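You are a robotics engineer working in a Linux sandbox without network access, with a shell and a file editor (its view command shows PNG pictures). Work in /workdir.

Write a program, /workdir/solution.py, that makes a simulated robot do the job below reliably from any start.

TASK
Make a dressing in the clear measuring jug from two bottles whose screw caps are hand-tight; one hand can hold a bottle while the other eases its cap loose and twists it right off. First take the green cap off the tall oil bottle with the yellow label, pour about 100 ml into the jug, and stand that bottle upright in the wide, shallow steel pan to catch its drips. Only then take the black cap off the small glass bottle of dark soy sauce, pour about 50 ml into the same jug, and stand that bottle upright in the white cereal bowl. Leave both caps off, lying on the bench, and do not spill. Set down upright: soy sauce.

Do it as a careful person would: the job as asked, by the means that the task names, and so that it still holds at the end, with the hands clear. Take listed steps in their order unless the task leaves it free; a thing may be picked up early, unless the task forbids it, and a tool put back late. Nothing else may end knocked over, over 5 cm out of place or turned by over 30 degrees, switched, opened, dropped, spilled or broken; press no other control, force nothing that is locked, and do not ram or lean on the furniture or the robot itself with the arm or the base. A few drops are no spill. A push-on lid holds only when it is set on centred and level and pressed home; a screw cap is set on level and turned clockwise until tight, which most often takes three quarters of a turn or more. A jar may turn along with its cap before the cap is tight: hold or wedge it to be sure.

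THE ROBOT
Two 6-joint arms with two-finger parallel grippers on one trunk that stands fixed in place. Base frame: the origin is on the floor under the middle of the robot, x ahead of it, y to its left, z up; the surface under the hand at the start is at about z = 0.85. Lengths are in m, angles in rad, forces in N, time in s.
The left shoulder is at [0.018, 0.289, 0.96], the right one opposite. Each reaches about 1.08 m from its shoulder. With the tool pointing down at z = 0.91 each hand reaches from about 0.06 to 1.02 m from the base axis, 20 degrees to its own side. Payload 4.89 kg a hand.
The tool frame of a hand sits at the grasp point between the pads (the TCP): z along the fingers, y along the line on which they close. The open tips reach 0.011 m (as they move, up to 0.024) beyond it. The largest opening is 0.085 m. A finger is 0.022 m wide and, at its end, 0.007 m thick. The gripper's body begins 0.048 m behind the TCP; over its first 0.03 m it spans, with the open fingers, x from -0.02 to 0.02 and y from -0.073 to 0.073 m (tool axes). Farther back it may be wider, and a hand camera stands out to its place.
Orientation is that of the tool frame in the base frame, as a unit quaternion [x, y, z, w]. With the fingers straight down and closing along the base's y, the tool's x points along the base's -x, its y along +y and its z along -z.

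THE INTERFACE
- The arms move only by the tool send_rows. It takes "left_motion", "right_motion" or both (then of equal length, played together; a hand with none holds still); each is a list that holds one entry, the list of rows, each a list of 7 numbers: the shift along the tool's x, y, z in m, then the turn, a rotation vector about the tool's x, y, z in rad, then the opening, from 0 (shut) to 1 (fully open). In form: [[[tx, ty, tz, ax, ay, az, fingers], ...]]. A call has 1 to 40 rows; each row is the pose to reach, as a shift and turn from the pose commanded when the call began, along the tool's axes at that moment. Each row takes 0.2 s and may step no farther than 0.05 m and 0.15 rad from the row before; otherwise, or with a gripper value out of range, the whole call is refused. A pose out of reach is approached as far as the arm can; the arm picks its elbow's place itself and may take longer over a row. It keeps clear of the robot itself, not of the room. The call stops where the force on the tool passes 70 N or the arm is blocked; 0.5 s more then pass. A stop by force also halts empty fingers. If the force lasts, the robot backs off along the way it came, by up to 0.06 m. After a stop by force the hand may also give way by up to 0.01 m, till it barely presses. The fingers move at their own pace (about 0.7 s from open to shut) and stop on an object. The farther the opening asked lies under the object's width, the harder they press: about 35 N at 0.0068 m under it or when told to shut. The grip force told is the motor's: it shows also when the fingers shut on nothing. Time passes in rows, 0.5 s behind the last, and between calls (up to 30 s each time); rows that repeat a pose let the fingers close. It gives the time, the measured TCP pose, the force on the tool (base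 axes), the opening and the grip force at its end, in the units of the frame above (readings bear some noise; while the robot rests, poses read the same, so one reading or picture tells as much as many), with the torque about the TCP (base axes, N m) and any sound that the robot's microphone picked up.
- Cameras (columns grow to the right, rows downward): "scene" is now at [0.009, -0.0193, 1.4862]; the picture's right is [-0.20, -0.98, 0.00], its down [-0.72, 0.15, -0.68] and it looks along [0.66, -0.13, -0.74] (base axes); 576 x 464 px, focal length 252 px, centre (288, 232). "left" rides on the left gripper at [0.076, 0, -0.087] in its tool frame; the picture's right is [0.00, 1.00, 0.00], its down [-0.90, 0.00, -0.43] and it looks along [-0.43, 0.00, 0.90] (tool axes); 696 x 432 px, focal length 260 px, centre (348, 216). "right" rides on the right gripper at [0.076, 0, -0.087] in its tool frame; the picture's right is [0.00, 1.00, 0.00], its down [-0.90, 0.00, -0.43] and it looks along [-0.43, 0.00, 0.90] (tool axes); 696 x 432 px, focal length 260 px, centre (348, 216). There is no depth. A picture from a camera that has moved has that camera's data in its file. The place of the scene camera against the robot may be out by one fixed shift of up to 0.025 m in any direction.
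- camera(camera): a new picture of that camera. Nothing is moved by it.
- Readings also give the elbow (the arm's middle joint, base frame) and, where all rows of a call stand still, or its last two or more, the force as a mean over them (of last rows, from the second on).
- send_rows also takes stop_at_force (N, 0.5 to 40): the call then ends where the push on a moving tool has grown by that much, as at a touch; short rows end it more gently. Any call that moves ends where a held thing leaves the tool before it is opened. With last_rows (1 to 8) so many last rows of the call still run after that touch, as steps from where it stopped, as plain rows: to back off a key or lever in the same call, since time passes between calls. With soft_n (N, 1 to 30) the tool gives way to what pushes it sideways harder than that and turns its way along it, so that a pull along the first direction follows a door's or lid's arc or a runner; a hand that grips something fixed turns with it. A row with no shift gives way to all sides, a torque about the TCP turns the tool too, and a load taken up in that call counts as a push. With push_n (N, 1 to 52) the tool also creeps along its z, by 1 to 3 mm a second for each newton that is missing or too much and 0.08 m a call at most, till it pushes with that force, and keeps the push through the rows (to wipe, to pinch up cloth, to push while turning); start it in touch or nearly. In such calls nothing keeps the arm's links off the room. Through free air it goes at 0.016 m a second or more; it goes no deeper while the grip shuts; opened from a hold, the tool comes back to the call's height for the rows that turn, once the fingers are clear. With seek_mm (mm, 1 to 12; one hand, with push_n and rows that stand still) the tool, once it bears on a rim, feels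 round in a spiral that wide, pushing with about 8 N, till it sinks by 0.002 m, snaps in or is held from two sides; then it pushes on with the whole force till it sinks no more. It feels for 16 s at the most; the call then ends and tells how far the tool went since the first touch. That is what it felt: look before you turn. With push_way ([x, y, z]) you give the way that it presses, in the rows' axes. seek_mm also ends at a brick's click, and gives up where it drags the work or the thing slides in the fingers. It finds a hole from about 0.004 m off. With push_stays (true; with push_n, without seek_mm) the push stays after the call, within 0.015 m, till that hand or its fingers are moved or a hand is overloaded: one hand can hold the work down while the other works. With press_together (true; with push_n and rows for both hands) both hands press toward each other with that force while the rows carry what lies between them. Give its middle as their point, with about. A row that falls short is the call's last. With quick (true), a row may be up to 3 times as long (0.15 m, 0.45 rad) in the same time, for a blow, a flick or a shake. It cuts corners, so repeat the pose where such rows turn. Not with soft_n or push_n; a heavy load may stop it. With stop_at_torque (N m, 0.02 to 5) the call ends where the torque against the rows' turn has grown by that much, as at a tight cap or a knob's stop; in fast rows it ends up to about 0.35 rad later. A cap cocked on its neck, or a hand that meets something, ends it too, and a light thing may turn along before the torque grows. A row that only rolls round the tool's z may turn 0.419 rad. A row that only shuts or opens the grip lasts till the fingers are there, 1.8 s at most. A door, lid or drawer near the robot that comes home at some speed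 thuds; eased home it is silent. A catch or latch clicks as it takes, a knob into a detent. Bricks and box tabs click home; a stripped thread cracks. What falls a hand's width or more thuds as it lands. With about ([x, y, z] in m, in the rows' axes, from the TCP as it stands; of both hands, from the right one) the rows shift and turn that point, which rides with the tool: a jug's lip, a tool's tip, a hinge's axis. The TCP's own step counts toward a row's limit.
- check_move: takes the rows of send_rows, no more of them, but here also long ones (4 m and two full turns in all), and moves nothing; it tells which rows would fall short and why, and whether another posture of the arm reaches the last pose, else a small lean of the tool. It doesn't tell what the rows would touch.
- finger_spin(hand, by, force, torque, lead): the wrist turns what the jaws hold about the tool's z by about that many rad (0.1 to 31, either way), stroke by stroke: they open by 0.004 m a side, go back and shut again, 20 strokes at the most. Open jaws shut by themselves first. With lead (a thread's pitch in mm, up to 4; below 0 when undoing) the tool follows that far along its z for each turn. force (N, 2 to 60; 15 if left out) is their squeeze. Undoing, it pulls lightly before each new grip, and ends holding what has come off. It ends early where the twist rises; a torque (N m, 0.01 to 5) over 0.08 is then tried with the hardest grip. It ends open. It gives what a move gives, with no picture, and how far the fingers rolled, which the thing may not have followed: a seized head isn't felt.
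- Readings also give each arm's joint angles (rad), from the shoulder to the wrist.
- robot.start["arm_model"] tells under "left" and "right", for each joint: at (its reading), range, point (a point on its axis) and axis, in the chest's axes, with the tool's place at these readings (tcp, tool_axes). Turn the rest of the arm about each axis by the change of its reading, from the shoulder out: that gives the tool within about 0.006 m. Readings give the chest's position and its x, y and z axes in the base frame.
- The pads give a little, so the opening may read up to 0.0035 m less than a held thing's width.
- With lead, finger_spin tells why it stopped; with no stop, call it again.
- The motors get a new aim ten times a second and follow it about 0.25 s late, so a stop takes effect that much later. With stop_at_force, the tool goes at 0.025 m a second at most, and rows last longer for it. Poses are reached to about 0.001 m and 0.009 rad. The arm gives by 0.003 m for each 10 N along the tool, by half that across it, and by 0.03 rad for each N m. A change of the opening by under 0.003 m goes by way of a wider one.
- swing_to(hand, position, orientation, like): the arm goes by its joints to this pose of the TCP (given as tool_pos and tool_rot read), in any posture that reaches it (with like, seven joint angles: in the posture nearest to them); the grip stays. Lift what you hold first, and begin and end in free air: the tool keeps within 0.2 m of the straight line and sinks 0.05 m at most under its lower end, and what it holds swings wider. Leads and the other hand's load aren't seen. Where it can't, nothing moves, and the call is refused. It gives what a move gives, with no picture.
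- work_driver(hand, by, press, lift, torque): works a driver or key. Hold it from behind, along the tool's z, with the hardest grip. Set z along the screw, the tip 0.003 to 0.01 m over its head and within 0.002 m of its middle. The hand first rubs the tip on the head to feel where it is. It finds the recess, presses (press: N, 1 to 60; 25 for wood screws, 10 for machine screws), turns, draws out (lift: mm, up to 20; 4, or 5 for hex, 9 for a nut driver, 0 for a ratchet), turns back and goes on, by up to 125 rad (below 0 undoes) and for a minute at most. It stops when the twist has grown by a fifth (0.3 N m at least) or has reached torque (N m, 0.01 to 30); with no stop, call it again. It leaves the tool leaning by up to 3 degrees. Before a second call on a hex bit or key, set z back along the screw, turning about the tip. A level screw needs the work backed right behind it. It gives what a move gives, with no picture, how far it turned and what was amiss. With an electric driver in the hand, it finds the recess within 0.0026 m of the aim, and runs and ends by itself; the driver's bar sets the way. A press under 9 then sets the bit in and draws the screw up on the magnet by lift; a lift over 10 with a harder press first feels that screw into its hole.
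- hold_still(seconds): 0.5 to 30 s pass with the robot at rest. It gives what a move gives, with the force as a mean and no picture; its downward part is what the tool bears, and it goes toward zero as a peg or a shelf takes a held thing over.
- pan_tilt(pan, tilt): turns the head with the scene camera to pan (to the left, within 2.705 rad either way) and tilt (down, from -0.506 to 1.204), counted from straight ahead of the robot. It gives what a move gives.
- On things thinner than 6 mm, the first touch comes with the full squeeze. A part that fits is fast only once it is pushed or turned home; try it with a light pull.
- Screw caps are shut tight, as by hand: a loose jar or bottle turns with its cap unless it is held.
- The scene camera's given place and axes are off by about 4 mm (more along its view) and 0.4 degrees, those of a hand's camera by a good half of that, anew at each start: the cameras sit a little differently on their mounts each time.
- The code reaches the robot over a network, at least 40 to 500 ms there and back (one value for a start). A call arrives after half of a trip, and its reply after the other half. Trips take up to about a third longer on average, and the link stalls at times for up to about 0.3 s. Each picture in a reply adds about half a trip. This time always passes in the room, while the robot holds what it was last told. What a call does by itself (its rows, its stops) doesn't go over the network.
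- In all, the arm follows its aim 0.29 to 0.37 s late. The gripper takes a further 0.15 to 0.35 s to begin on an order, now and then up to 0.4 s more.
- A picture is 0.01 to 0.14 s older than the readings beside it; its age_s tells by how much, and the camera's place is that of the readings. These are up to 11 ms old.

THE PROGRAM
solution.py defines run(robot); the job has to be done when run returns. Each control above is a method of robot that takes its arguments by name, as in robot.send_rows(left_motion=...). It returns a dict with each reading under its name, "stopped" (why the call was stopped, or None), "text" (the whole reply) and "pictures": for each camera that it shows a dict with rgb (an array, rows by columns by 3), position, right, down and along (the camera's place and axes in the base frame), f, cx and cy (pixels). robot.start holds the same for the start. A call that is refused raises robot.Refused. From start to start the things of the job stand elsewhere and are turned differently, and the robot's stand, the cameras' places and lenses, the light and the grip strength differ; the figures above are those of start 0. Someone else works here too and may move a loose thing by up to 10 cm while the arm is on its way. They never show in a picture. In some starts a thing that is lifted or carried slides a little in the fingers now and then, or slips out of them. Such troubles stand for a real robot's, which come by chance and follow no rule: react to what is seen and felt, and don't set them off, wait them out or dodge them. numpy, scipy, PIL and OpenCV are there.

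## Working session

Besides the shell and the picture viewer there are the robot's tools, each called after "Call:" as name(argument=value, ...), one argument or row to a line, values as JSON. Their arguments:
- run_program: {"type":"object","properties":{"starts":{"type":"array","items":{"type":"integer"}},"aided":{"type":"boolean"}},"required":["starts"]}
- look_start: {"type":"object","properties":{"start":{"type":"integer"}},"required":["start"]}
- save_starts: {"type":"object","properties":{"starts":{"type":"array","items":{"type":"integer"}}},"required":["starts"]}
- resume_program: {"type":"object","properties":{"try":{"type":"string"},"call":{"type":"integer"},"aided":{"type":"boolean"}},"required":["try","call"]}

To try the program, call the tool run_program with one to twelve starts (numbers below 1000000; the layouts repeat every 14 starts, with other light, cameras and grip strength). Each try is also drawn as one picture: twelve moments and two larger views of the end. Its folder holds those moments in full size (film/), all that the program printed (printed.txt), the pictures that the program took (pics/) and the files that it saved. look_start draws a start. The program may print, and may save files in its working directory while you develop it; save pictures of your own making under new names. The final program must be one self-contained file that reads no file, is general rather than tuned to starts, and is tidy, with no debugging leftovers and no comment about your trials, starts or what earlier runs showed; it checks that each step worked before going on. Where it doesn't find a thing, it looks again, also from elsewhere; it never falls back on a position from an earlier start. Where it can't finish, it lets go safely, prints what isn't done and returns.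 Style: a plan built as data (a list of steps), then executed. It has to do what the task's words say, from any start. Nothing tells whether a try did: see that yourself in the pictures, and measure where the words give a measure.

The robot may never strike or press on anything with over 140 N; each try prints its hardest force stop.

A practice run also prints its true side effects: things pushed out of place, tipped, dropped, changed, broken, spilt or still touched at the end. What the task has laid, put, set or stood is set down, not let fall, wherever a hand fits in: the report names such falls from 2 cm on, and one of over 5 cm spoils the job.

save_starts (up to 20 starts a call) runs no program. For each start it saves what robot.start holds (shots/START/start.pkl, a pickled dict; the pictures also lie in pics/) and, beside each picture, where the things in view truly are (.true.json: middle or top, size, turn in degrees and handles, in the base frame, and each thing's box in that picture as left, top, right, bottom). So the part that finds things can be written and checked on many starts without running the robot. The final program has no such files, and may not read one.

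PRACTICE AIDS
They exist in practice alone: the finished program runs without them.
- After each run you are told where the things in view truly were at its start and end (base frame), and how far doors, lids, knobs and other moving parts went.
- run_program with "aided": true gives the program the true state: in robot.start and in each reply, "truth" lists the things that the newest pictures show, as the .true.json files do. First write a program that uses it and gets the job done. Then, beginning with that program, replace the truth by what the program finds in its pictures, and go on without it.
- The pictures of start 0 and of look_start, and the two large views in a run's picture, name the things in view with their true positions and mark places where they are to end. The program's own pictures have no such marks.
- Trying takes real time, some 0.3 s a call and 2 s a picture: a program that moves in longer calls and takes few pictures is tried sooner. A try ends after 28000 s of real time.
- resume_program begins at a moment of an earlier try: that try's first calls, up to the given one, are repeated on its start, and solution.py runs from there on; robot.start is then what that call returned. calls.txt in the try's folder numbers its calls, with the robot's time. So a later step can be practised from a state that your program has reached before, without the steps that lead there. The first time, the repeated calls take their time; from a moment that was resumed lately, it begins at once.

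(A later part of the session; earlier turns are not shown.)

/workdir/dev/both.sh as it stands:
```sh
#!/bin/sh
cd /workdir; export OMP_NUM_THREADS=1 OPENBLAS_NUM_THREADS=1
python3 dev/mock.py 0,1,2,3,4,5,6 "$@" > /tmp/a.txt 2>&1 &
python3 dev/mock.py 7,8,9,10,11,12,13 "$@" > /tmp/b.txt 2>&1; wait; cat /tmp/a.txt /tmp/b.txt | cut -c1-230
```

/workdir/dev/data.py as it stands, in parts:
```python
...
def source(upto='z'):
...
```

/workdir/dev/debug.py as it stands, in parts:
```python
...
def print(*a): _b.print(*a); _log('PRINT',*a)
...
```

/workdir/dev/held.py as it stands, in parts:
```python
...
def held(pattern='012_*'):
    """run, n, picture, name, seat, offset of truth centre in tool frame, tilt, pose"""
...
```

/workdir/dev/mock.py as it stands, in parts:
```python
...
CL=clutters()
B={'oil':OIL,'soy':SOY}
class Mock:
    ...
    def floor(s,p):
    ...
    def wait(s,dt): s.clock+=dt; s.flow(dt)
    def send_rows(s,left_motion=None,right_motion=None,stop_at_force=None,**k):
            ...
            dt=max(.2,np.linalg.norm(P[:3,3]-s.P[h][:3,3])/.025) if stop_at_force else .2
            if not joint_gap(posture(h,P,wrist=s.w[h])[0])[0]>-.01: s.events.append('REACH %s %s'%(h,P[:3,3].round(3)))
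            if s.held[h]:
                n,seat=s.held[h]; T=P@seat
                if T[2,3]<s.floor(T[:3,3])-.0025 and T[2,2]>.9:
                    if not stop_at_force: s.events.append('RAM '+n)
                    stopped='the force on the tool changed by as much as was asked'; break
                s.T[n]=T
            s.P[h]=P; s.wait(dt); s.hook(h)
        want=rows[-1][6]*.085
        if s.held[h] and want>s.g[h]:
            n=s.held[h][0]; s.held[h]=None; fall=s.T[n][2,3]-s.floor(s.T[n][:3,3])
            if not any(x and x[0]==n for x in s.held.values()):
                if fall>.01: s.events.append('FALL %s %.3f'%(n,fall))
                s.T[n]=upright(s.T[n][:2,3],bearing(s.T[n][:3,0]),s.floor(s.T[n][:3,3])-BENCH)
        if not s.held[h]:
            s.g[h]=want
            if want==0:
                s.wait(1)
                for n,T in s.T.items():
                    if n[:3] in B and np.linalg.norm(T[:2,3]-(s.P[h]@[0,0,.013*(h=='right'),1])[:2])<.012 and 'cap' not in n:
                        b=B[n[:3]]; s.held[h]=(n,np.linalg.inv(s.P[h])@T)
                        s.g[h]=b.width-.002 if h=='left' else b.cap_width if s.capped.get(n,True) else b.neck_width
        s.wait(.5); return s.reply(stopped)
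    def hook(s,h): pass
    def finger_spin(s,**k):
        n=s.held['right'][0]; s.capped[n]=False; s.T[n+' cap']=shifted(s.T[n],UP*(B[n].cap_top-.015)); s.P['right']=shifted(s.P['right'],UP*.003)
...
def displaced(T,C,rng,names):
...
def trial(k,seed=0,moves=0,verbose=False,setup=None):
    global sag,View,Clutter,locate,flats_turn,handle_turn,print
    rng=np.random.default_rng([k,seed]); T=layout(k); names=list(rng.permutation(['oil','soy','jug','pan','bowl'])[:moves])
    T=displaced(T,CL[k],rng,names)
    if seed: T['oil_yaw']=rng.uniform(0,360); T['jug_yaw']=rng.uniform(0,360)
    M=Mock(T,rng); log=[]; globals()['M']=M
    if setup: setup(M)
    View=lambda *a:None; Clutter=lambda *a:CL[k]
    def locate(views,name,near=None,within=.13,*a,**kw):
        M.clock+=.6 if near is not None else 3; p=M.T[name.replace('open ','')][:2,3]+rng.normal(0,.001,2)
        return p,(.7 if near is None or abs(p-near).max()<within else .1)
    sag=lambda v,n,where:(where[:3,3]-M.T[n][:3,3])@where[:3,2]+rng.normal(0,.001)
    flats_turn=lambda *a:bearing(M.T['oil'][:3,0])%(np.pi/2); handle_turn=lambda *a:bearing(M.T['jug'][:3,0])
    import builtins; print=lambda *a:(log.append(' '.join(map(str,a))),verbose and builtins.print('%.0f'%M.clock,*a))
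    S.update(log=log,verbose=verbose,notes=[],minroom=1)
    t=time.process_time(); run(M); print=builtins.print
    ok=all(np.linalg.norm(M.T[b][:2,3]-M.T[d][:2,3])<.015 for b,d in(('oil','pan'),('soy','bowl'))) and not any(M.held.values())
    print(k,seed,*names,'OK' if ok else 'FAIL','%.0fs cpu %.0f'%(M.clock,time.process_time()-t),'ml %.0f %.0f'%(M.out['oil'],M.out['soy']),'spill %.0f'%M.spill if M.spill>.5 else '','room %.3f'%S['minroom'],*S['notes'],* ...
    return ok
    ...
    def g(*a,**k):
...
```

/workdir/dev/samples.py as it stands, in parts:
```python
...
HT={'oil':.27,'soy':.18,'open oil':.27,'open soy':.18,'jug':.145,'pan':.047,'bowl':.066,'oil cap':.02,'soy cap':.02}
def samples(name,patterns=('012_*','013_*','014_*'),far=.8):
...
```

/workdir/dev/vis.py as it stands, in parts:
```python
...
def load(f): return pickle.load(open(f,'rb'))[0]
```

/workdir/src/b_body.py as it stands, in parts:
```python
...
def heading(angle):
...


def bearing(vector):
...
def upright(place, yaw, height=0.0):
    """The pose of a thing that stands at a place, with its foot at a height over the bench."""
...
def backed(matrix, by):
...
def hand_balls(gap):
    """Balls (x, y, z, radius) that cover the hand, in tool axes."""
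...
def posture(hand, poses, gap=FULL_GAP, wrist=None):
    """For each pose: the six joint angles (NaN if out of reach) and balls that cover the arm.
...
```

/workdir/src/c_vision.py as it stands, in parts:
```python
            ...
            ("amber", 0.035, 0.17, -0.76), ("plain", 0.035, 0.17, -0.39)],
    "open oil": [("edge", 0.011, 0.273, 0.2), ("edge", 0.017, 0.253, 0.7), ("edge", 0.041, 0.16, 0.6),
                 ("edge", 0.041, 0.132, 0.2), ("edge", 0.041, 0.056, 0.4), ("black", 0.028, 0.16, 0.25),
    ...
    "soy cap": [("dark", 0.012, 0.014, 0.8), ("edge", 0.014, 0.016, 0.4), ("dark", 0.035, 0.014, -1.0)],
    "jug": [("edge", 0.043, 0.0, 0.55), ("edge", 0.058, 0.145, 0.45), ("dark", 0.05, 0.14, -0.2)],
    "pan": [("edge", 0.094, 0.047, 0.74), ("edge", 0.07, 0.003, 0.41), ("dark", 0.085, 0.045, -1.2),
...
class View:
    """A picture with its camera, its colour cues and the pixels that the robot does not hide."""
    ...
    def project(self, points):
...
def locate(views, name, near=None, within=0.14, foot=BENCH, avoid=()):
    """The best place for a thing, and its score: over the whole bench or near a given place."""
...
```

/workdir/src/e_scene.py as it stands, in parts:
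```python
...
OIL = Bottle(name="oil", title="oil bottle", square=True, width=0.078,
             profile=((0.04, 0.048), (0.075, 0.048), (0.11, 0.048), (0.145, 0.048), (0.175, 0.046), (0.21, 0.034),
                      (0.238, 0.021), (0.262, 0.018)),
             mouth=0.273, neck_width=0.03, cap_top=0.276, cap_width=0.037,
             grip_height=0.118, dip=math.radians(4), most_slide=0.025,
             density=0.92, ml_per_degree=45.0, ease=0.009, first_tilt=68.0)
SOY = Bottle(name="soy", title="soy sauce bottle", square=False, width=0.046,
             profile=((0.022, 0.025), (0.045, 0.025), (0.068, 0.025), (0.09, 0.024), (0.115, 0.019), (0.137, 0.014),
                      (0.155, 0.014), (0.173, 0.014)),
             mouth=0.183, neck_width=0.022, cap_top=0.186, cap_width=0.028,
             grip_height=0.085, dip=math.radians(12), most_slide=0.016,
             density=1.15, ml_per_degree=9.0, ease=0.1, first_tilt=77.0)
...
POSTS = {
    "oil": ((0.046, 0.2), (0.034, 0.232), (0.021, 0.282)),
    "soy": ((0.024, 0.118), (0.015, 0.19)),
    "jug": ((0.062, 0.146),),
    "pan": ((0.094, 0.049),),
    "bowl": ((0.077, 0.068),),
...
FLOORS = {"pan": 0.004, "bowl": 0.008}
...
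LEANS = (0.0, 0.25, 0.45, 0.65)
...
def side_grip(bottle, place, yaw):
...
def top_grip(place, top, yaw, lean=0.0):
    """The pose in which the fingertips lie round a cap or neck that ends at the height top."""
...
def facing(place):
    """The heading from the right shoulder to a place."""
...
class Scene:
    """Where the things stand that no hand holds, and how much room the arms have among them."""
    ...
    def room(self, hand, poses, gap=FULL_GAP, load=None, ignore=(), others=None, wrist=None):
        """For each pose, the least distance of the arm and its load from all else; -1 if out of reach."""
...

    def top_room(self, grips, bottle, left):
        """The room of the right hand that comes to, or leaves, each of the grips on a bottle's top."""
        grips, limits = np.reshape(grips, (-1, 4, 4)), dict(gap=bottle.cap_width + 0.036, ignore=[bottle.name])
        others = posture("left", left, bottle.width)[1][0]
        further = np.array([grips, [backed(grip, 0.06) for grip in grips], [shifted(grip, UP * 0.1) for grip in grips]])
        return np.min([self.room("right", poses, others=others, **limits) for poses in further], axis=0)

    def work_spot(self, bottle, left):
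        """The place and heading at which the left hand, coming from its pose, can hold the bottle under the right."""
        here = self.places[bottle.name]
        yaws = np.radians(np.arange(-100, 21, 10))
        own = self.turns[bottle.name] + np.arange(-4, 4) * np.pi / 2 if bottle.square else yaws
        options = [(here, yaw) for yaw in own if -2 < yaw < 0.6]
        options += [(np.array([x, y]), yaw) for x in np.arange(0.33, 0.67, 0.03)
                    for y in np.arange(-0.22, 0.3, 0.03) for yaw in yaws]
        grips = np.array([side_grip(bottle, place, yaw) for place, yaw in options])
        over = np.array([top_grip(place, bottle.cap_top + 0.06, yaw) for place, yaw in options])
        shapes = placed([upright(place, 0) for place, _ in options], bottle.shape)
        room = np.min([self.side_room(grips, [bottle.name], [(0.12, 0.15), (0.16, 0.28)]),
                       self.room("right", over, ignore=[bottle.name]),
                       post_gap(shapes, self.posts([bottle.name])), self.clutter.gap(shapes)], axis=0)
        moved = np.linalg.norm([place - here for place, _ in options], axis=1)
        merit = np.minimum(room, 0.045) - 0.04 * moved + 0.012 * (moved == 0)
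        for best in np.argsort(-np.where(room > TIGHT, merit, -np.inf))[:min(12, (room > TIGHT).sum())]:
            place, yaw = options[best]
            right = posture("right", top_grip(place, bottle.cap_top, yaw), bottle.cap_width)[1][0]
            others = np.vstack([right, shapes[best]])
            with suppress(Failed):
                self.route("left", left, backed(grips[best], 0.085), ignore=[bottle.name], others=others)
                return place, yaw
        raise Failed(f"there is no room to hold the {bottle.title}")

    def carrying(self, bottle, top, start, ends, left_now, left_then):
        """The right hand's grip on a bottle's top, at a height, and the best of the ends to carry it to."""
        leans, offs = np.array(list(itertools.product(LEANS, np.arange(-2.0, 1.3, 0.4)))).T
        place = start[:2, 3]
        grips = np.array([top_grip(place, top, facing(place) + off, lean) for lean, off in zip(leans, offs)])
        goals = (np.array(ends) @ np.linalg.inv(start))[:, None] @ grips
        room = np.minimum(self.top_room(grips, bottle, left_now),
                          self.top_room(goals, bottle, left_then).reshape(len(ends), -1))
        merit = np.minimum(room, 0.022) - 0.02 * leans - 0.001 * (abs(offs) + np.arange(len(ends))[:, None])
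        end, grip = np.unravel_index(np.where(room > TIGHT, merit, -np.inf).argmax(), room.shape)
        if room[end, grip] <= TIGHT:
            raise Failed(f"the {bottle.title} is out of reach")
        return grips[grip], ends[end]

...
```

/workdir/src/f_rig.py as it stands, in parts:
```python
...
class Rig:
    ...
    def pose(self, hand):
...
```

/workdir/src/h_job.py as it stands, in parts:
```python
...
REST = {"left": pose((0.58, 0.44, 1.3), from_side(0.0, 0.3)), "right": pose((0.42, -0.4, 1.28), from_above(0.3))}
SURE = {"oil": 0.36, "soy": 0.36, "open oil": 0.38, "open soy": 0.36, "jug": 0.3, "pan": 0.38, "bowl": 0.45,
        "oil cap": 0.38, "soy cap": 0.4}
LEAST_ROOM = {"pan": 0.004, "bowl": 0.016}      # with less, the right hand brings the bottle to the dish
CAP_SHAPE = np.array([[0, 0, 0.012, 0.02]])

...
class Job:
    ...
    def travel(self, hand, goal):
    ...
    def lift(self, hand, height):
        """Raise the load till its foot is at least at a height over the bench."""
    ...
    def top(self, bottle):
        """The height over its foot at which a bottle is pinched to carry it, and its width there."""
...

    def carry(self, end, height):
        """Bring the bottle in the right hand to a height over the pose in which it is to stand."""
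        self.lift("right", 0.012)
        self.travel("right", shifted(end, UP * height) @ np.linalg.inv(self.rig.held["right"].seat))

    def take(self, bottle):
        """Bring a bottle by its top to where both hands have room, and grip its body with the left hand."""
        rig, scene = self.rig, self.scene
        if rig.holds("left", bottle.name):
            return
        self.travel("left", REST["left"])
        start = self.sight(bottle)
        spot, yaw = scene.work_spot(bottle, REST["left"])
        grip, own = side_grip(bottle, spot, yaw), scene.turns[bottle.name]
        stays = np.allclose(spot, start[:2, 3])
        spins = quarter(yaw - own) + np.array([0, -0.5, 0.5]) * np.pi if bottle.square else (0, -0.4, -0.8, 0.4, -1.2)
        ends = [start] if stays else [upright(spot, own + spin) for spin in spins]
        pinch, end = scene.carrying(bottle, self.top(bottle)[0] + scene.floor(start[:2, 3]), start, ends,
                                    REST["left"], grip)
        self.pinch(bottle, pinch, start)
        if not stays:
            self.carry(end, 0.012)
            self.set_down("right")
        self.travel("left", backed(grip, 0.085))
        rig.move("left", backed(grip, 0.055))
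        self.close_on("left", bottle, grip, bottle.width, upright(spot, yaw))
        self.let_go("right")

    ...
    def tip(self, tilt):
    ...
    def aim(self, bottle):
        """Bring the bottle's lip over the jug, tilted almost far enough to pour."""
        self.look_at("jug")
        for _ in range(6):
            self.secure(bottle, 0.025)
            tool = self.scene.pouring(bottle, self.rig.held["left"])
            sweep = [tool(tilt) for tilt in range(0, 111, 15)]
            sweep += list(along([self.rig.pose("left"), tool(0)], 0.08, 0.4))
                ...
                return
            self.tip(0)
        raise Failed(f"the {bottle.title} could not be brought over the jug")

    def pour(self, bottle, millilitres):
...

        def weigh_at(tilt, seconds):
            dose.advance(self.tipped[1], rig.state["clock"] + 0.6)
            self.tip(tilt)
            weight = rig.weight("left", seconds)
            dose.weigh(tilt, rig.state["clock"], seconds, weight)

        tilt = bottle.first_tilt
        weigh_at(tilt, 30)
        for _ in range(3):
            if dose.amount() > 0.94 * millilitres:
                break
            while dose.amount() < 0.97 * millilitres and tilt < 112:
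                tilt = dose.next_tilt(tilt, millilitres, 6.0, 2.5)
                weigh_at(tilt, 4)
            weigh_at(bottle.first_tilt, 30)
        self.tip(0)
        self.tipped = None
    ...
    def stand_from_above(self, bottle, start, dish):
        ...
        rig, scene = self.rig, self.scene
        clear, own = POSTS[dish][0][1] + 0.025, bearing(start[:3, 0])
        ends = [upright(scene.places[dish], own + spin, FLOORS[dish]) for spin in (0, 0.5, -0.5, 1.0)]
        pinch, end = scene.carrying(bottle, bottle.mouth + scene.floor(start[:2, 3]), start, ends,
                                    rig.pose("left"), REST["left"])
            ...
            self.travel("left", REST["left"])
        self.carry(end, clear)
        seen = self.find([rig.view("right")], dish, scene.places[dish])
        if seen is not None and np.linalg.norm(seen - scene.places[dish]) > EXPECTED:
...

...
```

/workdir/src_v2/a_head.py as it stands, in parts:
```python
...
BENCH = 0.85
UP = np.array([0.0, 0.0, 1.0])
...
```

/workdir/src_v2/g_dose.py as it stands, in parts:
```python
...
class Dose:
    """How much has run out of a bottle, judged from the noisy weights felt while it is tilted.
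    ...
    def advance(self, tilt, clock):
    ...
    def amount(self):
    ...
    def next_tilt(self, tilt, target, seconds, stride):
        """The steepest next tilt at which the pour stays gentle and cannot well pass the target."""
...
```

```bash
cd /workdir; cat > /tmp/mc.py <<'E'
import sys; sys.path.insert(0,'/workdir/dev')
from data import *; exec(source('g'))
Dose.GUESSES=8000
def one(b,ml,seed,base,step,fin,aims):
    rng=np.random.default_rng(seed); on={'oil':77.7,'soy':88}[b.name]+rng.normal()*1.0; sl=b.ml_per_degree*np.exp(rng.normal()*.15); ea=b.ease*np.exp(rng.normal()*.4)
    st=dict(out=0.,clock=0.,tilt=b.first_tilt); d=Dose(b,0.)
    def flow(dt):
        head=max(sl*(st['tilt']-on)-st['out'],0); st['out']+=head-head/(1+.5*ea*np.sqrt(head)*dt)**2; st['clock']+=dt
    def weigh(tilt,sec):
        d.advance(st['tilt'],st['clock']+.6); flow(.6); n=abs(tilt-st['tilt'])/3*.2; st['tilt']=tilt; flow(.7+n)
        o=0
        for k in range(4): flow(sec/8); o+=st['out']/4; flow(sec/8)
        d.weigh(tilt,st['clock'],sec,5-o*d.newton_per_ml+rng.normal()*.17/np.sqrt(sec)); flow(.3)
    tilt=b.first_tilt
    for _ in range(base): weigh(tilt,30)
    for aim in aims:
        if d.amount()>.95*ml: break
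        while d.amount()<aim*ml and tilt<112:
            tilt=d.next_tilt(tilt,ml*aim/.97,step+2,2.5); weigh(tilt,step)
        for _ in range(fin): weigh(b.first_tilt,30)
    return st['out'],d.amount(),st['clock']
for b,ml in((SOY,50),(OIL,100)):
  for cfg in eval(sys.argv[1]):
    r=np.array([one(b,ml,s,*cfg) for s in range(150)]); e=r[:,0]/ml*100-100
    print(b.name,cfg,'mean %.1f sd %.1f'%(e.mean(),e.std()),np.percentile(e,[0,2,98,100]).round(0),'>10%% %.2f >15%% %.2f'%((abs(e)>10).mean(),(abs(e)>15).mean()),'t %.0f'%r[:,2].mean(),flush=True)
E
OMP_NUM_THREADS=1 python3 /tmp/mc.py "[(1,4,1,(.97,.97,.97)),(2,4,1,(.97,.97,.97)),(2,4,2,(.97,.97,.97)),(2,4,2,(.85,.97,.97)),(3,4,3,(.85,.97,.97)),(2,6,1,(.9,.97,.97))]"; tail -n +21 /tmp/tr1.txt | cut -c1-420
```

```text
soy (1, 4, 1, (0.97, 0.97, 0.97)) mean -1.1 sd 5.7 [-15. -12.  11.  18.] >10% 0.07 >15% 0.01 t 207
soy (2, 4, 1, (0.97, 0.97, 0.97)) mean -0.8 sd 5.2 [-13. -12.   9.  16.] >10% 0.06 >15% 0.01 t 231
soy (2, 4, 2, (0.97, 0.97, 0.97)) mean -0.1 sd 4.8 [-13. -10.   9.  16.] >10% 0.04 >15% 0.01 t 272
soy (2, 4, 2, (0.85, 0.97, 0.97)) mean -0.5 sd 4.1 [-10.  -8.   8.  10.] >10% 0.00 >15% 0.00 t 367
soy (3, 4, 3, (0.85, 0.97, 0.97)) mean -0.1 sd 4.2 [-11.  -8.   7.   9.] >10% 0.01 >15% 0.00 t 457
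soy (2, 6, 1, (0.9, 0.97, 0.97)) mean -1.3 sd 4.5 [-13.  -9.   9.  14.] >10% 0.04 >15% 0.00 t 305
oil (1, 4, 1, (0.97, 0.97, 0.97)) mean 0.6 sd 4.9 [-15. -10.  13.  14.] >10% 0.05 >15% 0.00 t 185
oil (2, 4, 1, (0.97, 0.97, 0.97)) mean 0.4 sd 4.4 [-10.  -8.  11.  14.] >10% 0.03 >15% 0.00 t 214
oil (2, 4, 2, (0.97, 0.97, 0.97)) mean 1.1 sd 4.3 [-9. -7. 11. 14.] >10% 0.03 >15% 0.00 t 253
oil (2, 4, 2, (0.85, 0.97, 0.97)) mean 0.2 sd 3.7 [-8. -7.  8. 10.] >10% 0.00 >15% 0.00 t 329
oil (3, 4, 3, (0.85, 0.97, 0.97)) mean 0.5 sd 4.1 [-7. -6.  9. 14.] >10% 0.01 >15% 0.00 t 419
oil (2, 6, 1, (0.9, 0.97, 0.97)) mean -0.2 sd 4.4 [-10. -10.  10.  15.] >10% 0.04 >15% 0.01 t 290
== jug 115 376s
old true [0.26 0.27 0.31 0.4 ] false [0.26 0.31 0.35 0.41] wrong 1 err [3.3 6.3] low [('012/18#242', np.float64(0.26)), ('012/22#92', np.float64(0.27)), ('012/17#238', np.float64(0.27))] high [('012/15#78', 0.41), ('012/18#12', 0.37), ('012/23#184', 0.37)]
full 5.50 true [0.39 0.44 0.48 0.57] false [0.31 0.39 0.42 0.51] wrong 0 err [3.7 6.3] low [('012/22#92', np.float64(0.39)), ('012/24#68', np.float64(0.42)), ('012/24#118', np.float64(0.43))] high [('012/23#184', 0.51), ('012/23#396', 0.47), ('012/15#78', 0.46)]
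pruned 6.05 true [0.37 0.43 0.47 0.56] false [0.3  0.4  0.44 0.5 ] wrong 0 err [3.7 6.3] low [('012/22#92', np.float64(0.37)), ('012/24#68', np.float64(0.4)), ('012/24#118', np.float64(0.43))] high [('012/23#184', 0.5), ('012/23#396', 0.48), ('012/15#78', 0.47)]
'jug': [('edge', 0.043, 0, 0.74), ('edge', 0.049, 0.016, 0.22), ('edge', 0.058, 0.145, 0.47), ('edge', 0.055, 0.1, 0.22), ('dark', 0.05, 0.14, -0.21), ('black', 0.045, 0.01, -1.2), ('white', 0.045, 0.01, -0.13), ('amber', 0.05, 0.14, 0.16)]
```

```bash
cd /workdir; python3 - <<'E'
def sub(path, old, new):
    s=open(path).read(); assert s.count(old)==1,(path,old,s.count(old)); open(path,'w').write(s.replace(old,new))
def between(path, a, e, new):
    s=open(path).read(); i=s.index(a); j=s.index(e,i); open(path,'w').write(s[:i]+new+s[j:])
sub('src/c_vision.py','''    "jug": [("edge", 0.043, 0.0, 0.55), ("edge", 0.058, 0.145, 0.45), ("dark", 0.05, 0.14, -0.2)],''',
'''    "jug": [("edge", 0.043, 0.0, 0.7), ("edge", 0.049, 0.016, 0.2), ("edge", 0.055, 0.1, 0.2),
            ("edge", 0.058, 0.145, 0.5), ("dark", 0.05, 0.14, -0.25)],''')
h='src/h_job.py'
sub(h,'"jug": 0.3,','"jug": 0.38,')
between(h,'        def weigh_at(','        self.tip(0)\n        self.tipped = None\n        if dose','''        def weigh_at(tilt, seconds):
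            dose.advance(self.tipped[1], rig.state["clock"] + 0.6)
            self.tip(tilt)
            weight = rig.weight("left", seconds)
            dose.weigh(tilt, rig.state["clock"], seconds, weight)

        tilt = bottle.first_tilt
        for share, weighings in POURING_ROUNDS:
            if dose.amount() > 0.95 * millilitres:
                break
            while dose.amount() < share * millilitres and tilt < 112:
                tilt = dose.next_tilt(tilt, 1.03 * share * millilitres, 6.0, 2.5)
                weigh_at(tilt, 4)
            for _ in range(weighings):
                weigh_at(bottle.first_tilt, 30)
''')
sub(h,'CAP_SHAPE = ','''POURING_ROUNDS = ((0.0, 2), (0.85, 2), (0.98, 1), (0.98, 1))    # (share to pour up to, long weighings after it)
CAP_SHAPE = ''')
e='src/e_scene.py'
between(e,'    def top_room(','    def work_spot(','''    def top_room(self, grips, bottle, left):
        """The room of the right hand that comes to, or leaves, each of the grips on a bottle's top."""
        grips, others = np.reshape(grips, (-1, 4, 4)), posture("left", left, bottle.width)[1][0]
        return np.min([self.room("right", [backed(grip, back) for grip in grips], bottle.cap_width + 0.036,
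                                 ignore=[bottle.name], others=others) for back in (0.0, 0.06)], axis=0)

''')
sub(e,'''        """The right hand's grip on a bottle's top, at a height, and the best of the ends to carry it to."""''','''        """The right hand's grip on a bottle's top, and the best of the poses (ends) to carry the bottle to."""''')
sub(h,'''        clear, own = POSTS[dish][0][1] + 0.025, bearing(start[:3, 0])
        ends = [upright(scene.places[dish], own + spin, FLOORS[dish]) for spin in (0, 0.5, -0.5, 1.0)]
''','''        clear, own = POSTS[dish][0][1] + 0.03, bearing(start[:3, 0])
        ends = [upright(scene.places[dish], own + spin, clear) for spin in (0, 0.5, -0.5, 1.0)]
''')
sub(h,'''        self.carry(end, clear)
        seen''','''        self.carry(end)
        seen''')
sub(h,'''            self.carry(end, clear)
''','''            self.carry(end)
''')
between(h,'    def carry(','    def take(','''    def carry(self, end):
        """Bring the bottle in the right hand to a pose."""
        self.lift("right", LOW)
        self.travel("right", end @ np.linalg.inv(self.rig.held["right"].seat))

''')
sub(h,'[upright(spot, own + spin) for spin in spins]','[upright(spot, own + spin, LOW) for spin in spins]')
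sub(h,'self.carry(end, 0.012)','self.carry(end)')
sub(h,'CAP_SHAPE = ','''LOW = 0.012                 # a bottle that hangs by its top is carried this high over the bench
CAP_SHAPE = ''')
E
cat > dev/tfind.py <<'E'
import sys,time; sys.path.insert(0,'/workdir/dev')
from samples import *; exec(data.source())
cv2.setNumThreads(1); rng=np.random.default_rng(0)
RAD={'oil':.056,'soy':.034,'jug':.072,'pan':.104,'bowl':.087}
pats=tuple(sys.argv[1].split(','))
for name in sys.argv[2:]:
    R=[]
    S=list(samples(name,pats,far=.8 if name in('pan','open oil') else .62))
    S=[s for s in S if s[1]>19]; S=S[::max(1,len(S)//60)]
    for d,n,p,hid,c,foot,T in S:
        v=View(p,hid); r=max(.02,RAD.get(name.replace('open ',''),.02)-.01); a=np.linspace(0,6.28,16)
        pts=np.concatenate([np.c_[c[0]+r*np.cos(a),c[1]+r*np.sin(a),np.full(16,.85+h)] for h in(0,HT[name])]); uv=v.project(pts).astype('f')
        vis_=cv2.remap(v.clear,uv[None,:,0],uv[None,:,1],cv2.INTER_NEAREST).mean()
        if vis_<.6: continue
        av=[(T[k][0][:2],q) for k,q in RAD.items() if k in T and k!=name.replace('open ','') and not foot and np.linalg.norm(T[k][0][:2]-c)>q]
        pl,sc=locate([v],name,c,.14,BENCH+foot,av); near=c+rng.uniform(.025,.1)*heading(rng.uniform(0,7))[:2]
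        p2,s2=locate([v],name,near,.14,BENCH+foot,av)
        R.append((f'{d}#{n}',np.linalg.norm(pl-c),sc,np.linalg.norm(p2-c),s2,np.linalg.norm(p2-near),vis_))
    A=np.array([r[1:] for r in R]); ok=(A[:,0]<.012)&(A[:,1]+.1>SURE[name]); bad=(A[:,4]<.012)&(A[:,3]+.1>SURE[name])
    print(name,len(R),'same ok %.2f'%ok.mean(),'scores',np.percentile(A[A[:,0]<.012,1],[0,10,50]).round(2),'err',(np.percentile(A[ok,0],[50,90,100])*1000).round(1),'moved right %.2f'%((A[:,2]<.012)&(A[:,3]>SURE[name])).mean(),'stale',bad.sum(),[(r[0],round(r[1],3),round(r[2],2),round(float(r[6]),2)) for r,o in zip(R,ok) if not o][:6],flush=True)
E
export OMP_NUM_THREADS=1 OPENBLAS_NUM_THREADS=1
(python3 dev/tfind.py '012_*' jug pan soy "open soy" > /tmp/f1.txt 2>&1 &  python3 dev/tfind.py '012_*' bowl oil "open oil" "oil cap" "soy cap" > /tmp/f2.txt 2>&1; wait); cat /tmp/f1.txt /tmp/f2.txt | sed 's/np.float64//g' | cut -c1-400
```

```text
jug 55 same ok 1.00 scores [0.46 0.52 0.63] err [3.6 6.2 8.6] moved right 1.00 stale 0 []
pan 66 same ok 0.92 scores [0.36 0.53 0.59] err [ 5.4  8.1 11.4] moved right 0.94 stale 0 [('012/16#47', (0.012), 0.57, 0.97), ('012/17#151', (0.012), 0.59, 1.0), ('012/24#113', (0.013), 0.28, 0.97), ('012/24#118', (0.013), 0.23, 0.97), ('012/25#88', (0.132), 0.16, 0.62)]
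soy 59 same ok 0.98 scores [0.29 0.55 0.67] err [ 2.2  3.8 10.3] moved right 0.97 stale 0 [('012/14#43', (0.026), 0.46, 0.69)]
open soy 34 same ok 1.00 scores [0.49 0.51 0.56] err [2.3 3.4 5. ] moved right 1.00 stale 0 []
bowl 46 same ok 1.00 scores [0.59 0.62 0.73] err [2.9 5.4 8.6] moved right 1.00 stale 0 []
oil 47 same ok 1.00 scores [0.52 0.53 0.55] err [2.1 3.5 4.1] moved right 1.00 stale 0 []
open oil 15 same ok 1.00 scores [0.54 0.56 0.67] err [3.  4.4 5.8] moved right 1.00 stale 0 []
oil cap 62 same ok 0.90 scores [0.15 0.6  0.78] err [3.  4.4 5.8] moved right 0.89 stale 0 [('012/15#183', (0.015), 0.42, 1.0), ('012/15#221', (0.02), 0.48, 1.0), ('012/15#229', (0.016), 0.31, 1.0), ('012/20#198', (0.013), 0.4, 1.0), ('012/23#297', (0.007), 0.15, 1.0), ('012/23#305', (0.006), 0.2, 1.0)]
soy cap 42 same ok 0.60 scores [0.58 0.62 0.71] err [ 3.   8.5 11.4] moved right 0.48 stale 0 [('012/17#351', (0.074), 0.48, 1.0), ('012/17#381', (0.018), 0.62, 1.0), ('012/19#246', (0.016), 0.56, 1.0), ('012/19#249', (0.016), 0.55, 1.0), ('012/19#252', (0.015), 0.55, 1.0), ('012/19#367', (0.012), 0.66, 1.0)]
```

```bash
cd /workdir; python3 - <<'E'
m='dev/mock.py'; s=open(m).read()
s=s.replace("    def hook(s,h): pass\n",'''    trouble=0
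    def hook(s,h):
        if not s.trouble: return
        r=s.rng.uniform()/s.trouble; held=s.held[h]
        if held and s.T[held[0]][2,2]>.97 and s.T[held[0]][2,3]>BENCH+.008:
            n,seat=held; T=s.T[n]; high=T[2,3]-s.floor(T[:3,3])
            if 'cap' in n and r<.005:
                s.T[n]=upright(T[:2,3]+s.rng.normal(0,.02,2),0); s.held[h]=None; s.g[h]=0; s.events.append('capslip'); return
            if 'cap' not in n and r<.006:
                d=min(high,s.rng.choice([.005,.008,.013,.033]) if h=='left' else .006); s.held[h]=(n,seat@pose(-UP*d,np.eye(3))); s.T[n]=s.P[h]@s.held[h][1]; s.events.append('slide%s%.0f'%(n[0],d*1000))
        if .1<r<.1012 and s.n>20 and not (s.held['left'] and s.T[s.held['left'][0]][2,2]<.4):
            n=s.rng.choice(['oil','soy','jug','pan','bowl']); P={k:v[:2,3] for k,v in s.T.items()}
            if not any(x and x[0]==n for x in s.held.values()) and not any(np.linalg.norm(P[n]-P[k])<.04 for k in P if k!=n):
                q=displaced(P,s.C,s.rng,[n])[n]
                if not any(x and np.linalg.norm(q-P[x[0]])<.2 for x in s.held.values()): s.T[n][:2,3]=q; s.events.append('move%s@%d'%(n,s.clock))
''')
s=s.replace("    if setup: setup(M)\n","    M.C=CL[k]; M.trouble=float(os.environ.get('TROUBLE',0))\n")
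s=s.replace("*M.events[:3],*[l for l in log if 'poured' not in l and 'is made' not in l][:3]","*M.events[:9],*[l.split(': ')[-1]+';' for l in log if 'poured' not in l and 'is made' not in l][:4]")
s=s.replace("*S['notes'],","*(S['notes'] if not M.trouble else []),")
s=s.replace("s.P[h]=P; s.wait(dt); s.hook(h)","s.P[h]=P; s.wait(dt); had=s.held[h]; s.hook(h)\n            if had and not s.held[h]: stopped='the held thing left the tool'; break")
open(m,'w').write(s)
E
TROUBLE=1 sh dev/both.sh "[1,2,3]" 0
```

```text
0 1 OK 1008s cpu 19 ml 103 51  room 0.031 capslip movebowl@980 the oil cap has slipped out of the right hand;
1 1 OK 949s cpu 18 ml 100 51  room 0.036 capslip the oil cap has slipped out of the right hand;
2 1 OK 1015s cpu 18 ml 102 52  room 0.033 movesoy@449
3 1 OK 1029s cpu 12 ml 101 51  room 0.031
4 1 FAIL 146s cpu 6 ml 0 0  room 1.000 capslip RAM oil RAM oil RAM oil the held thing left the tool; the force on the tool changed by as much as was asked; the force on the tool changed by as much as was asked; lay the green cap o
5 1 OK 985s cpu 16 ml 99 49  room 0.030 slides13
6 1 FAIL 149s cpu 6 ml 0 0  room 1.000 movesoy@63 capslip RAM oil RAM oil RAM oil the held thing left the tool; the force on the tool changed by as much as was asked; the force on the tool changed by as much as was asked; lay the 
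0 2 OK 1074s cpu 18 ml 99 51  room 0.032 slideo33 slideo33
1 2 OK 999s cpu 16 ml 92 54  room 0.036 capslip movejug@147 slides5 slides27 the oil cap has slipped out of the right hand; the soy met something on its way down;
2 2 OK 988s cpu 16 ml 99 47  room 0.032 slides5
3 2 OK 995s cpu 12 ml 100 50  room 0.035 slides5
4 2 OK 1001s cpu 16 ml 107 49  room 0.033 slideo13
5 2 OK 1017s cpu 11 ml 100 48  room 0.032 movepan@151 movesoy@535 the soy sauce bottle is not where it was;
6 2 OK 995s cpu 12 ml 105 49  room 0.032 capslip slides5 the oil cap has slipped out of the right hand;
0 3 FAIL 637s cpu 13 ml 105 0  room 0.034 movesoy@547 the soy sauce bottle is not where it was; the soy sauce bottle is out of reach; the soy sauce bottle is out of reach; the soy sauce bottle is out of reach;
1 3 OK 945s cpu 18 ml 93 51  room 0.030 movesoy@93 slides5
2 3 OK 961s cpu 18 ml 97 49  room 0.031 capslip slideo13 the oil cap has slipped out of the right hand;
3 3 FAIL 150s cpu 5 ml 0 0  room 1.000 capslip RAM oil RAM oil RAM oil the held thing left the tool; the force on the tool changed by as much as was asked; the force on the tool changed by as much as was asked; lay the green cap o
4 3 OK 982s cpu 17 ml 96 47  room 0.032
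5 3 OK 965s cpu 16 ml 95 44  room 0.035 movepan@429
6 3 OK 1012s cpu 17 ml 107 47  room 0.031 slideo5 slideo8 capslip slides8 the soy cap has slipped out of the right hand;
7 1 OK 1023s cpu 16 ml 98 48  room 0.035 slideo8 slides5
8 1 OK 985s cpu 21 ml 102 50  room 0.032 slideo5 slideo13
9 1 OK 1035s cpu 19 ml 102 49  room 0.031 slides8
10 1 OK 971s cpu 12 ml 93 45  room 0.032 slides14
11 1 OK 1019s cpu 18 ml 103 55  room 0.031 slideo6 movebowl@466
12 1 OK 1010s cpu 15 ml 100 52  room 0.034 slides5
13 1 OK 986s cpu 12 ml 99 47  room 0.032 capslip the oil cap has slipped out of the right hand;
7 2 OK 970s cpu 10 ml 100 48  room 0.033 capslip slideo5 movebowl@464 movesoy@470 slides6 slides5 slides13 the oil cap has slipped out of the right hand;
8 2 FAIL 152s cpu 5 ml 0 0  room 1.000 capslip RAM oil RAM oil the held thing left the tool; the force on the tool changed by as much as was asked; lay the green cap on the bench; pour 100 ml of oil into the jug; stand the oil bot
9 2 OK 993s cpu 18 ml 99 50  room 0.032 slideo13
10 2 OK 983s cpu 19 ml 111 54  room 0.032 movebowl@57 slides5
11 2 OK 976s cpu 13 ml 98 52  room 0.034 slideo23 slides13
12 2 OK 989s cpu 11 ml 101 48  room 0.034
13 2 FAIL 146s cpu 4 ml 0 0  room 1.000 capslip RAM oil RAM oil the held thing left the tool; the force on the tool changed by as much as was asked; lay the green cap on the bench; pour 100 ml of oil into the jug; stand the oil bo
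7 3 OK 926s cpu 10 ml 102 51  room 0.031
8 3 OK 996s cpu 15 ml 102 51  room 0.031
9 3 FAIL 619s cpu 16 ml 102 0  room 0.030 slideo6 capslip RAM soy RAM soy RAM soy the held thing left the tool; the force on the tool changed by as much as was asked; the force on the tool changed by as much as was asked; lay the 
10 3 OK 1072s cpu 22 ml 100 51  room 0.031 capslip slideo5 slides6 slides33 slides13 movejug@967 slides13 slides13 slides5 the oil cap has slipped out of the right hand; the soy met something on its way down;
11 3 OK 1057s cpu 21 ml 98 50  room 0.030 slideo8 slides33 slides13 slides8 the soy met something on its way down;
12 3 OK 941s cpu 17 ml 95 48  room 0.034 movebowl@124 movepan@431 slides6 slides6
13 3 FAIL 643s cpu 14 ml 98 0  room 0.031 slideo6 movepan@481 capslip RAM soy RAM soy RAM soy the held thing left the tool; the force on the tool changed by as much as was asked; the force on the tool changed by as much as was ask
```

```bash
cd /workdir; python3 - <<'E'
m='dev/mock.py'; s=open(m).read()
s=s.replace("and 'cap' not in n","and 'cap' not in n and (h=='left' or s.P[h][2,3]-T[2,3]<B[n[:3]].cap_top+.008) and not stopped")
s=s.replace("s.events.append('move%s@%d'%(n,s.clock))","s.events.append('move%s@%d>%.0f,%.0f'%(n,s.clock,*(100*q)))")
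open(m,'w').write(s)
E
TROUBLE=1 python3 dev/mock.py 0 [3] 0 v | tail -22 | cut -c1-250; python3 -c "
import pickle; L=pickle.load(open('dev/layouts.pkl','rb'))
for k in range(14): print(k,{n:(v.round(2).tolist() if hasattr(v,'round') and v.shape else v) for n,v in L[k].items() if 'yaw' not in n})"
```

```text
539   route right [0.598 0.112 1.143] 1 top 1.14 room 0.051 0.0s
543   route right [0.552 0.141 1.1  ] 1 top 1.10 room 0.047 0.0s
551 take the black cap off the soy sauce bottle: the soy sauce bottle is not where it was
552   route right [0.6   0.113 1.143] 1 top 1.14 room 0.048 0.0s
559   route right [0.524 0.189 1.143] 2 top 1.16 room 0.087 0.1s
567   route right [0.601 0.181 1.1  ] 1 top 1.10 room 0.047 0.0s
569   route right [0.601 0.181 1.1  ] 1 top 1.10 room 0.047 0.0s
577   route left [0.523 0.151 0.953] 2 top 1.03 room 0.030 0.2s
577 take the black cap off the soy sauce bottle: the soy sauce bottle is out of reach
582   route right [0.628 0.132 1.143] 1 top 1.14 room 0.057 0.0s
585   route right [0.602 0.183 1.1  ] 3 top 1.16 room 0.045 0.1s
594   route right [0.602 0.183 1.1  ] 1 top 1.10 room 0.047 0.0s
602   route left [0.523 0.153 0.953] 2 top 1.03 room 0.030 0.2s
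602 take the black cap off the soy sauce bottle: the soy sauce bottle is out of reach
606   route right [0.629 0.134 1.143] 1 top 1.14 room 0.057 0.0s
609   route right [0.598 0.181 1.1  ] 4 top 1.16 room 0.045 0.1s
619   route right [0.598 0.181 1.1  ] 1 top 1.10 room 0.047 0.0s
627   route left [0.523 0.152 0.953] 2 top 1.03 room 0.030 0.2s
627 take the black cap off the soy sauce bottle: the soy sauce bottle is out of reach
631   route right [ 0.42 -0.4   1.28] 1 top 1.28 room 0.048 0.0s
636 not done: take the black cap off the soy sauce bottle; lay the black cap on the bench; pour 50 ml of soy sauce into the jug; stand the soy sauce bottle in the bowl; take the hands away
0 3 FAIL 636s cpu 14 ml 101 0  room 0.033 movesoy@544>60,18   route right [ 0.36 -0.27  1.32] 1 top 1.32 room 0.169 0.0s;   route left [0.33 0.2  1.32] 1 top 1.32 room 0.170 0.0s;   route left [0.5  0.53 1.33] 1 top 1.33 room 0.169 0.0s;   route righ
0 {'oil': [0.57, -0.09], 'soy': [0.55, 0.14], 'jug': [0.47, -0.25], 'pan': [0.78, 0.04], 'bowl': [0.64, -0.26]}
1 {'oil': [0.59, 0.12], 'soy': [0.45, 0.17], 'jug': [0.5, -0.31], 'pan': [0.94, 0.12], 'bowl': [0.69, -0.27]}
2 {'oil': [0.54, 0.1], 'soy': [0.36, 0.23], 'jug': [0.52, -0.36], 'pan': [0.78, 0.07], 'bowl': [0.64, -0.15]}
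3 {'oil': [0.51, 0.1], 'soy': [0.28, 0.14], 'jug': [0.45, -0.3], 'pan': [0.72, 0.08], 'bowl': [0.66, -0.24]}
4 {'oil': [0.61, 0.09], 'soy': [0.48, 0.34], 'jug': [0.54, -0.26], 'pan': [0.88, 0.24], 'bowl': [0.72, -0.28]}
5 {'oil': [0.48, 0.11], 'soy': [0.38, 0.29], 'jug': [0.46, -0.17], 'pan': [0.72, 0.19], 'bowl': [0.66, -0.18]}
6 {'oil': [0.52, 0.02], 'soy': [0.49, 0.3], 'jug': [0.51, -0.13], 'pan': [0.92, 0.23], 'bowl': [0.68, -0.06]}
7 {'oil': [0.51, 0.04], 'soy': [0.35, 0.15], 'jug': [0.51, -0.19], 'pan': [0.8, 0.14], 'bowl': [0.72, -0.26]}
8 {'oil': [0.64, 0.17], 'jug': [0.53, -0.18], 'pan': [0.94, 0.32], 'soy': [0.4, 0.22], 'bowl': [0.72, -0.12]}
9 {'oil': [0.59, 0.12], 'jug': [0.52, -0.35], 'pan': [0.79, 0.15], 'soy': [0.39, 0.23], 'bowl': [0.72, -0.25], 'cup': [0.62, 0.31]}
10 {'oil': [0.52, 0.12], 'jug': [0.46, -0.16], 'pan': [0.76, 0.16], 'soy': [0.38, 0.25], 'bowl': [0.67, -0.17], 'cup': [0.57, 0.36]}
11 {'oil': [0.51, -0.03], 'jug': [0.48, -0.28], 'pan': [0.82, 0.12], 'soy': [0.48, 0.23], 'bowl': [0.66, -0.2], 'cup': [0.57, 0.31]}
12 {'oil': [0.5, 0.02], 'jug': [0.48, -0.13], 'pan': [0.93, 0.19], 'soy': [0.34, 0.16], 'bowl': [0.64, -0.2]}
13 {'oil': [0.49, 0.09], 'jug': [0.46, -0.14], 'pan': [0.91, 0.06], 'soy': [0.43, 0.21], 'bowl': [0.64, -0.28], 'cup': [0.57, 0.36]}
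```

```bash
cd /workdir; cat > /tmp/dc.py <<'E'
import os; os.environ['TROUBLE']='1'
import sys; sys.path.insert(0,'/workdir/dev'); sys.argv=['x']
src=open('/workdir/dev/mock.py').read().split("if __name__")[0]; exec(src)
f=Scene.carrying
def g(s,b,top,start,ends,ln,lt):
    try: return f(s,b,top,start,ends,ln,lt)
    except Failed:
        import builtins; p=builtins.print
        place=start[:2,3]; p(start[:2,3],[e[:3,3] for e in ends][:1],len(ends),np.degrees(bearing(lt[:3,2])))
        for lean in LEANS:
            G=np.array([top_grip(place,top,facing(place)+o,lean) for o in np.arange(-2,1.3,.4)])
            p(lean,s.top_room(G,b,ln).round(3),s.top_room(ends[0]@np.linalg.inv(start)@G,b,lt).round(3),s.room('right',G,ignore=[b.name]).round(3))
        raise SystemExit
Scene.carrying=g
trial(0,3)
E
python3 /tmp/dc.py
```

```text
[0.60065055 0.17986296] [array([0.60065055, 0.17986296, 0.85      ])] 1 20.0
0.0 [0.091 0.09  0.08  0.074 0.074 0.08  0.09  0.103 0.1  ] [-0.01  -0.005 -0.019 -0.018  0.003  0.005 -0.002 -0.008 -0.01 ] [0.091 0.088 0.075 0.066 0.065 0.073 0.087 0.103 0.101]
0.25 [-1.     0.076  0.079  0.074  0.074  0.081  0.092  0.104  0.08 ] [-1.    -0.022 -0.05  -0.044 -0.011 -0.006 -0.005 -0.011 -0.009] [0.06  0.076 0.074 0.065 0.065 0.074 0.089 0.105 0.08 ]
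0.45 [-1.     0.033  0.078  0.073  0.074  0.081  0.093  0.098  0.064] [-1.    -0.025 -0.063 -0.054 -0.021 -0.016 -0.014 -0.014 -0.009] [0.035 0.057 0.073 0.064 0.065 0.075 0.09  0.098 0.064]
0.65 [-1.     0.021  0.072  0.072  0.074  0.082  0.093  0.084  0.05 ] [-1.    -0.037 -0.063 -0.056 -0.045 -0.023 -0.023 -0.016 -0.008] [-1.     0.043  0.068  0.064  0.065  0.075  0.09   0.086  0.055]
```

```bash
cd /workdir; cat > /tmp/dd.py <<'E'
import sys; sys.path.insert(0,'/workdir/dev')
from data import *; exec(source())
for place,yaw in(((.6,.18),20),((.51,.23),20),((.51,.17),0),((.42,0),-30)):
  place=np.array(place); L=posture('left',side_grip(SOY,place,np.radians(yaw)),.046)[1][0]
  for dy in(-30,0,30,60,90):
    R=posture('right',top_grip(place,.174,np.radians(yaw+dy)),.064)[1][0]
    D=cdist(R[:,:3],L[:,:3])-R[:,3:]-L[:,3]; i,j=np.unravel_index(D.argmin(),D.shape); print(place,dy,round(D.min()-.012,3),i-26,j-26,R[i].round(3),L[j].round(3))
print(hand_balls(.064))
E
python3 /tmp/dd.py
```

```text
[0.6  0.18] -30 -0.021 8 -10 [0.523 0.194 1.116 0.022] [0.467 0.203 1.081 0.054]
[0.6  0.18] 0 -0.003 8 -10 [0.527 0.153 1.116 0.022] [0.467 0.203 1.081 0.054]
[0.6  0.18] 30 0.004 13 -9 [0.56  0.213 1.1   0.022] [0.477 0.221 1.081 0.048]
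[0.6  0.18] 60 -0.003 13 -10 [0.549 0.189 1.1   0.022] [0.467 0.203 1.081 0.054]
[0.6  0.18] 90 -0.01 10 8 [0.567 0.168 1.022 0.012] [0.534 0.156 1.03  0.022]
[0.51 0.23] -30 -0.021 8 -10 [0.433 0.244 1.116 0.022] [0.377 0.254 1.081 0.054]
[0.51 0.23] 0 -0.002 8 -10 [0.437 0.203 1.116 0.022] [0.377 0.254 1.081 0.054]
[0.51 0.23] 30 0.005 13 -9 [0.47  0.263 1.1   0.022] [0.386 0.271 1.081 0.048]
[0.51 0.23] 60 -0.002 13 -10 [0.459 0.239 1.1   0.022] [0.377 0.254 1.081 0.054]
[0.51 0.23] 90 -0.01 10 8 [0.477 0.218 1.022 0.012] [0.444 0.206 1.03  0.022]
[0.51 0.17] -30 0.015 15 8 [0.492 0.14  1.022 0.012] [0.44  0.17  1.03  0.022]
[0.51 0.17] 0 0.031 8 8 [0.432 0.17  1.116 0.022] [0.44  0.17  1.03  0.022]
[0.51 0.17] 30 0.015 10 8 [0.492 0.2   1.022 0.012] [0.44  0.17  1.03  0.022]
[0.51 0.17] 60 -0.002 10 8 [0.48  0.188 1.022 0.012] [0.44  0.17  1.03  0.022]
[0.51 0.17] 90 -0.01 10 8 [0.475 0.17  1.022 0.012] [0.44  0.17  1.03  0.022]
[0.42 0.  ] -30 0.015 15 8 [ 0.39  -0.018  1.022  0.012] [0.359 0.035 1.03  0.022]
[0.42 0.  ] 0 0.031 8 8 [0.352 0.039 1.116 0.022] [0.359 0.035 1.03  0.022]
[0.42 0.  ] 30 0.015 10 8 [0.42  0.035 1.022 0.012] [0.359 0.035 1.03  0.022]
[0.42 0.  ] 60 -0.002 10 8 [0.402 0.03  1.022 0.012] [0.359 0.035 1.03  0.022]
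[0.42 0.  ] 90 -0.01 10 8 [0.39  0.018 1.022 0.012] [0.359 0.035 1.03  0.022]
[[ 0.     0.    -0.265  0.041]
 [ 0.     0.    -0.24   0.041]
 [ 0.     0.    -0.215  0.041]
 [ 0.     0.    -0.19   0.041]
 [ 0.     0.    -0.165  0.041]
 [ 0.     0.    -0.14   0.041]
 [ 0.     0.    -0.115  0.041]
 [ 0.     0.    -0.09   0.033]
 [ 0.078  0.    -0.088  0.022]
 [ 0.05   0.    -0.105  0.012]
 [ 0.     0.035  0.006  0.012]
 [ 0.     0.035 -0.015  0.012]
 [ 0.     0.045 -0.04   0.02 ]
 [ 0.     0.052 -0.072  0.022]
 [ 0.     0.018 -0.068  0.022]
 [ 0.    -0.035  0.006  0.012]
 [ 0.    -0.035 -0.015  0.012]
 [ 0.    -0.045 -0.04   0.02 ]
 [ 0.    -0.052 -0.072  0.022]
 [ 0.    -0.018 -0.068  0.022]]
```

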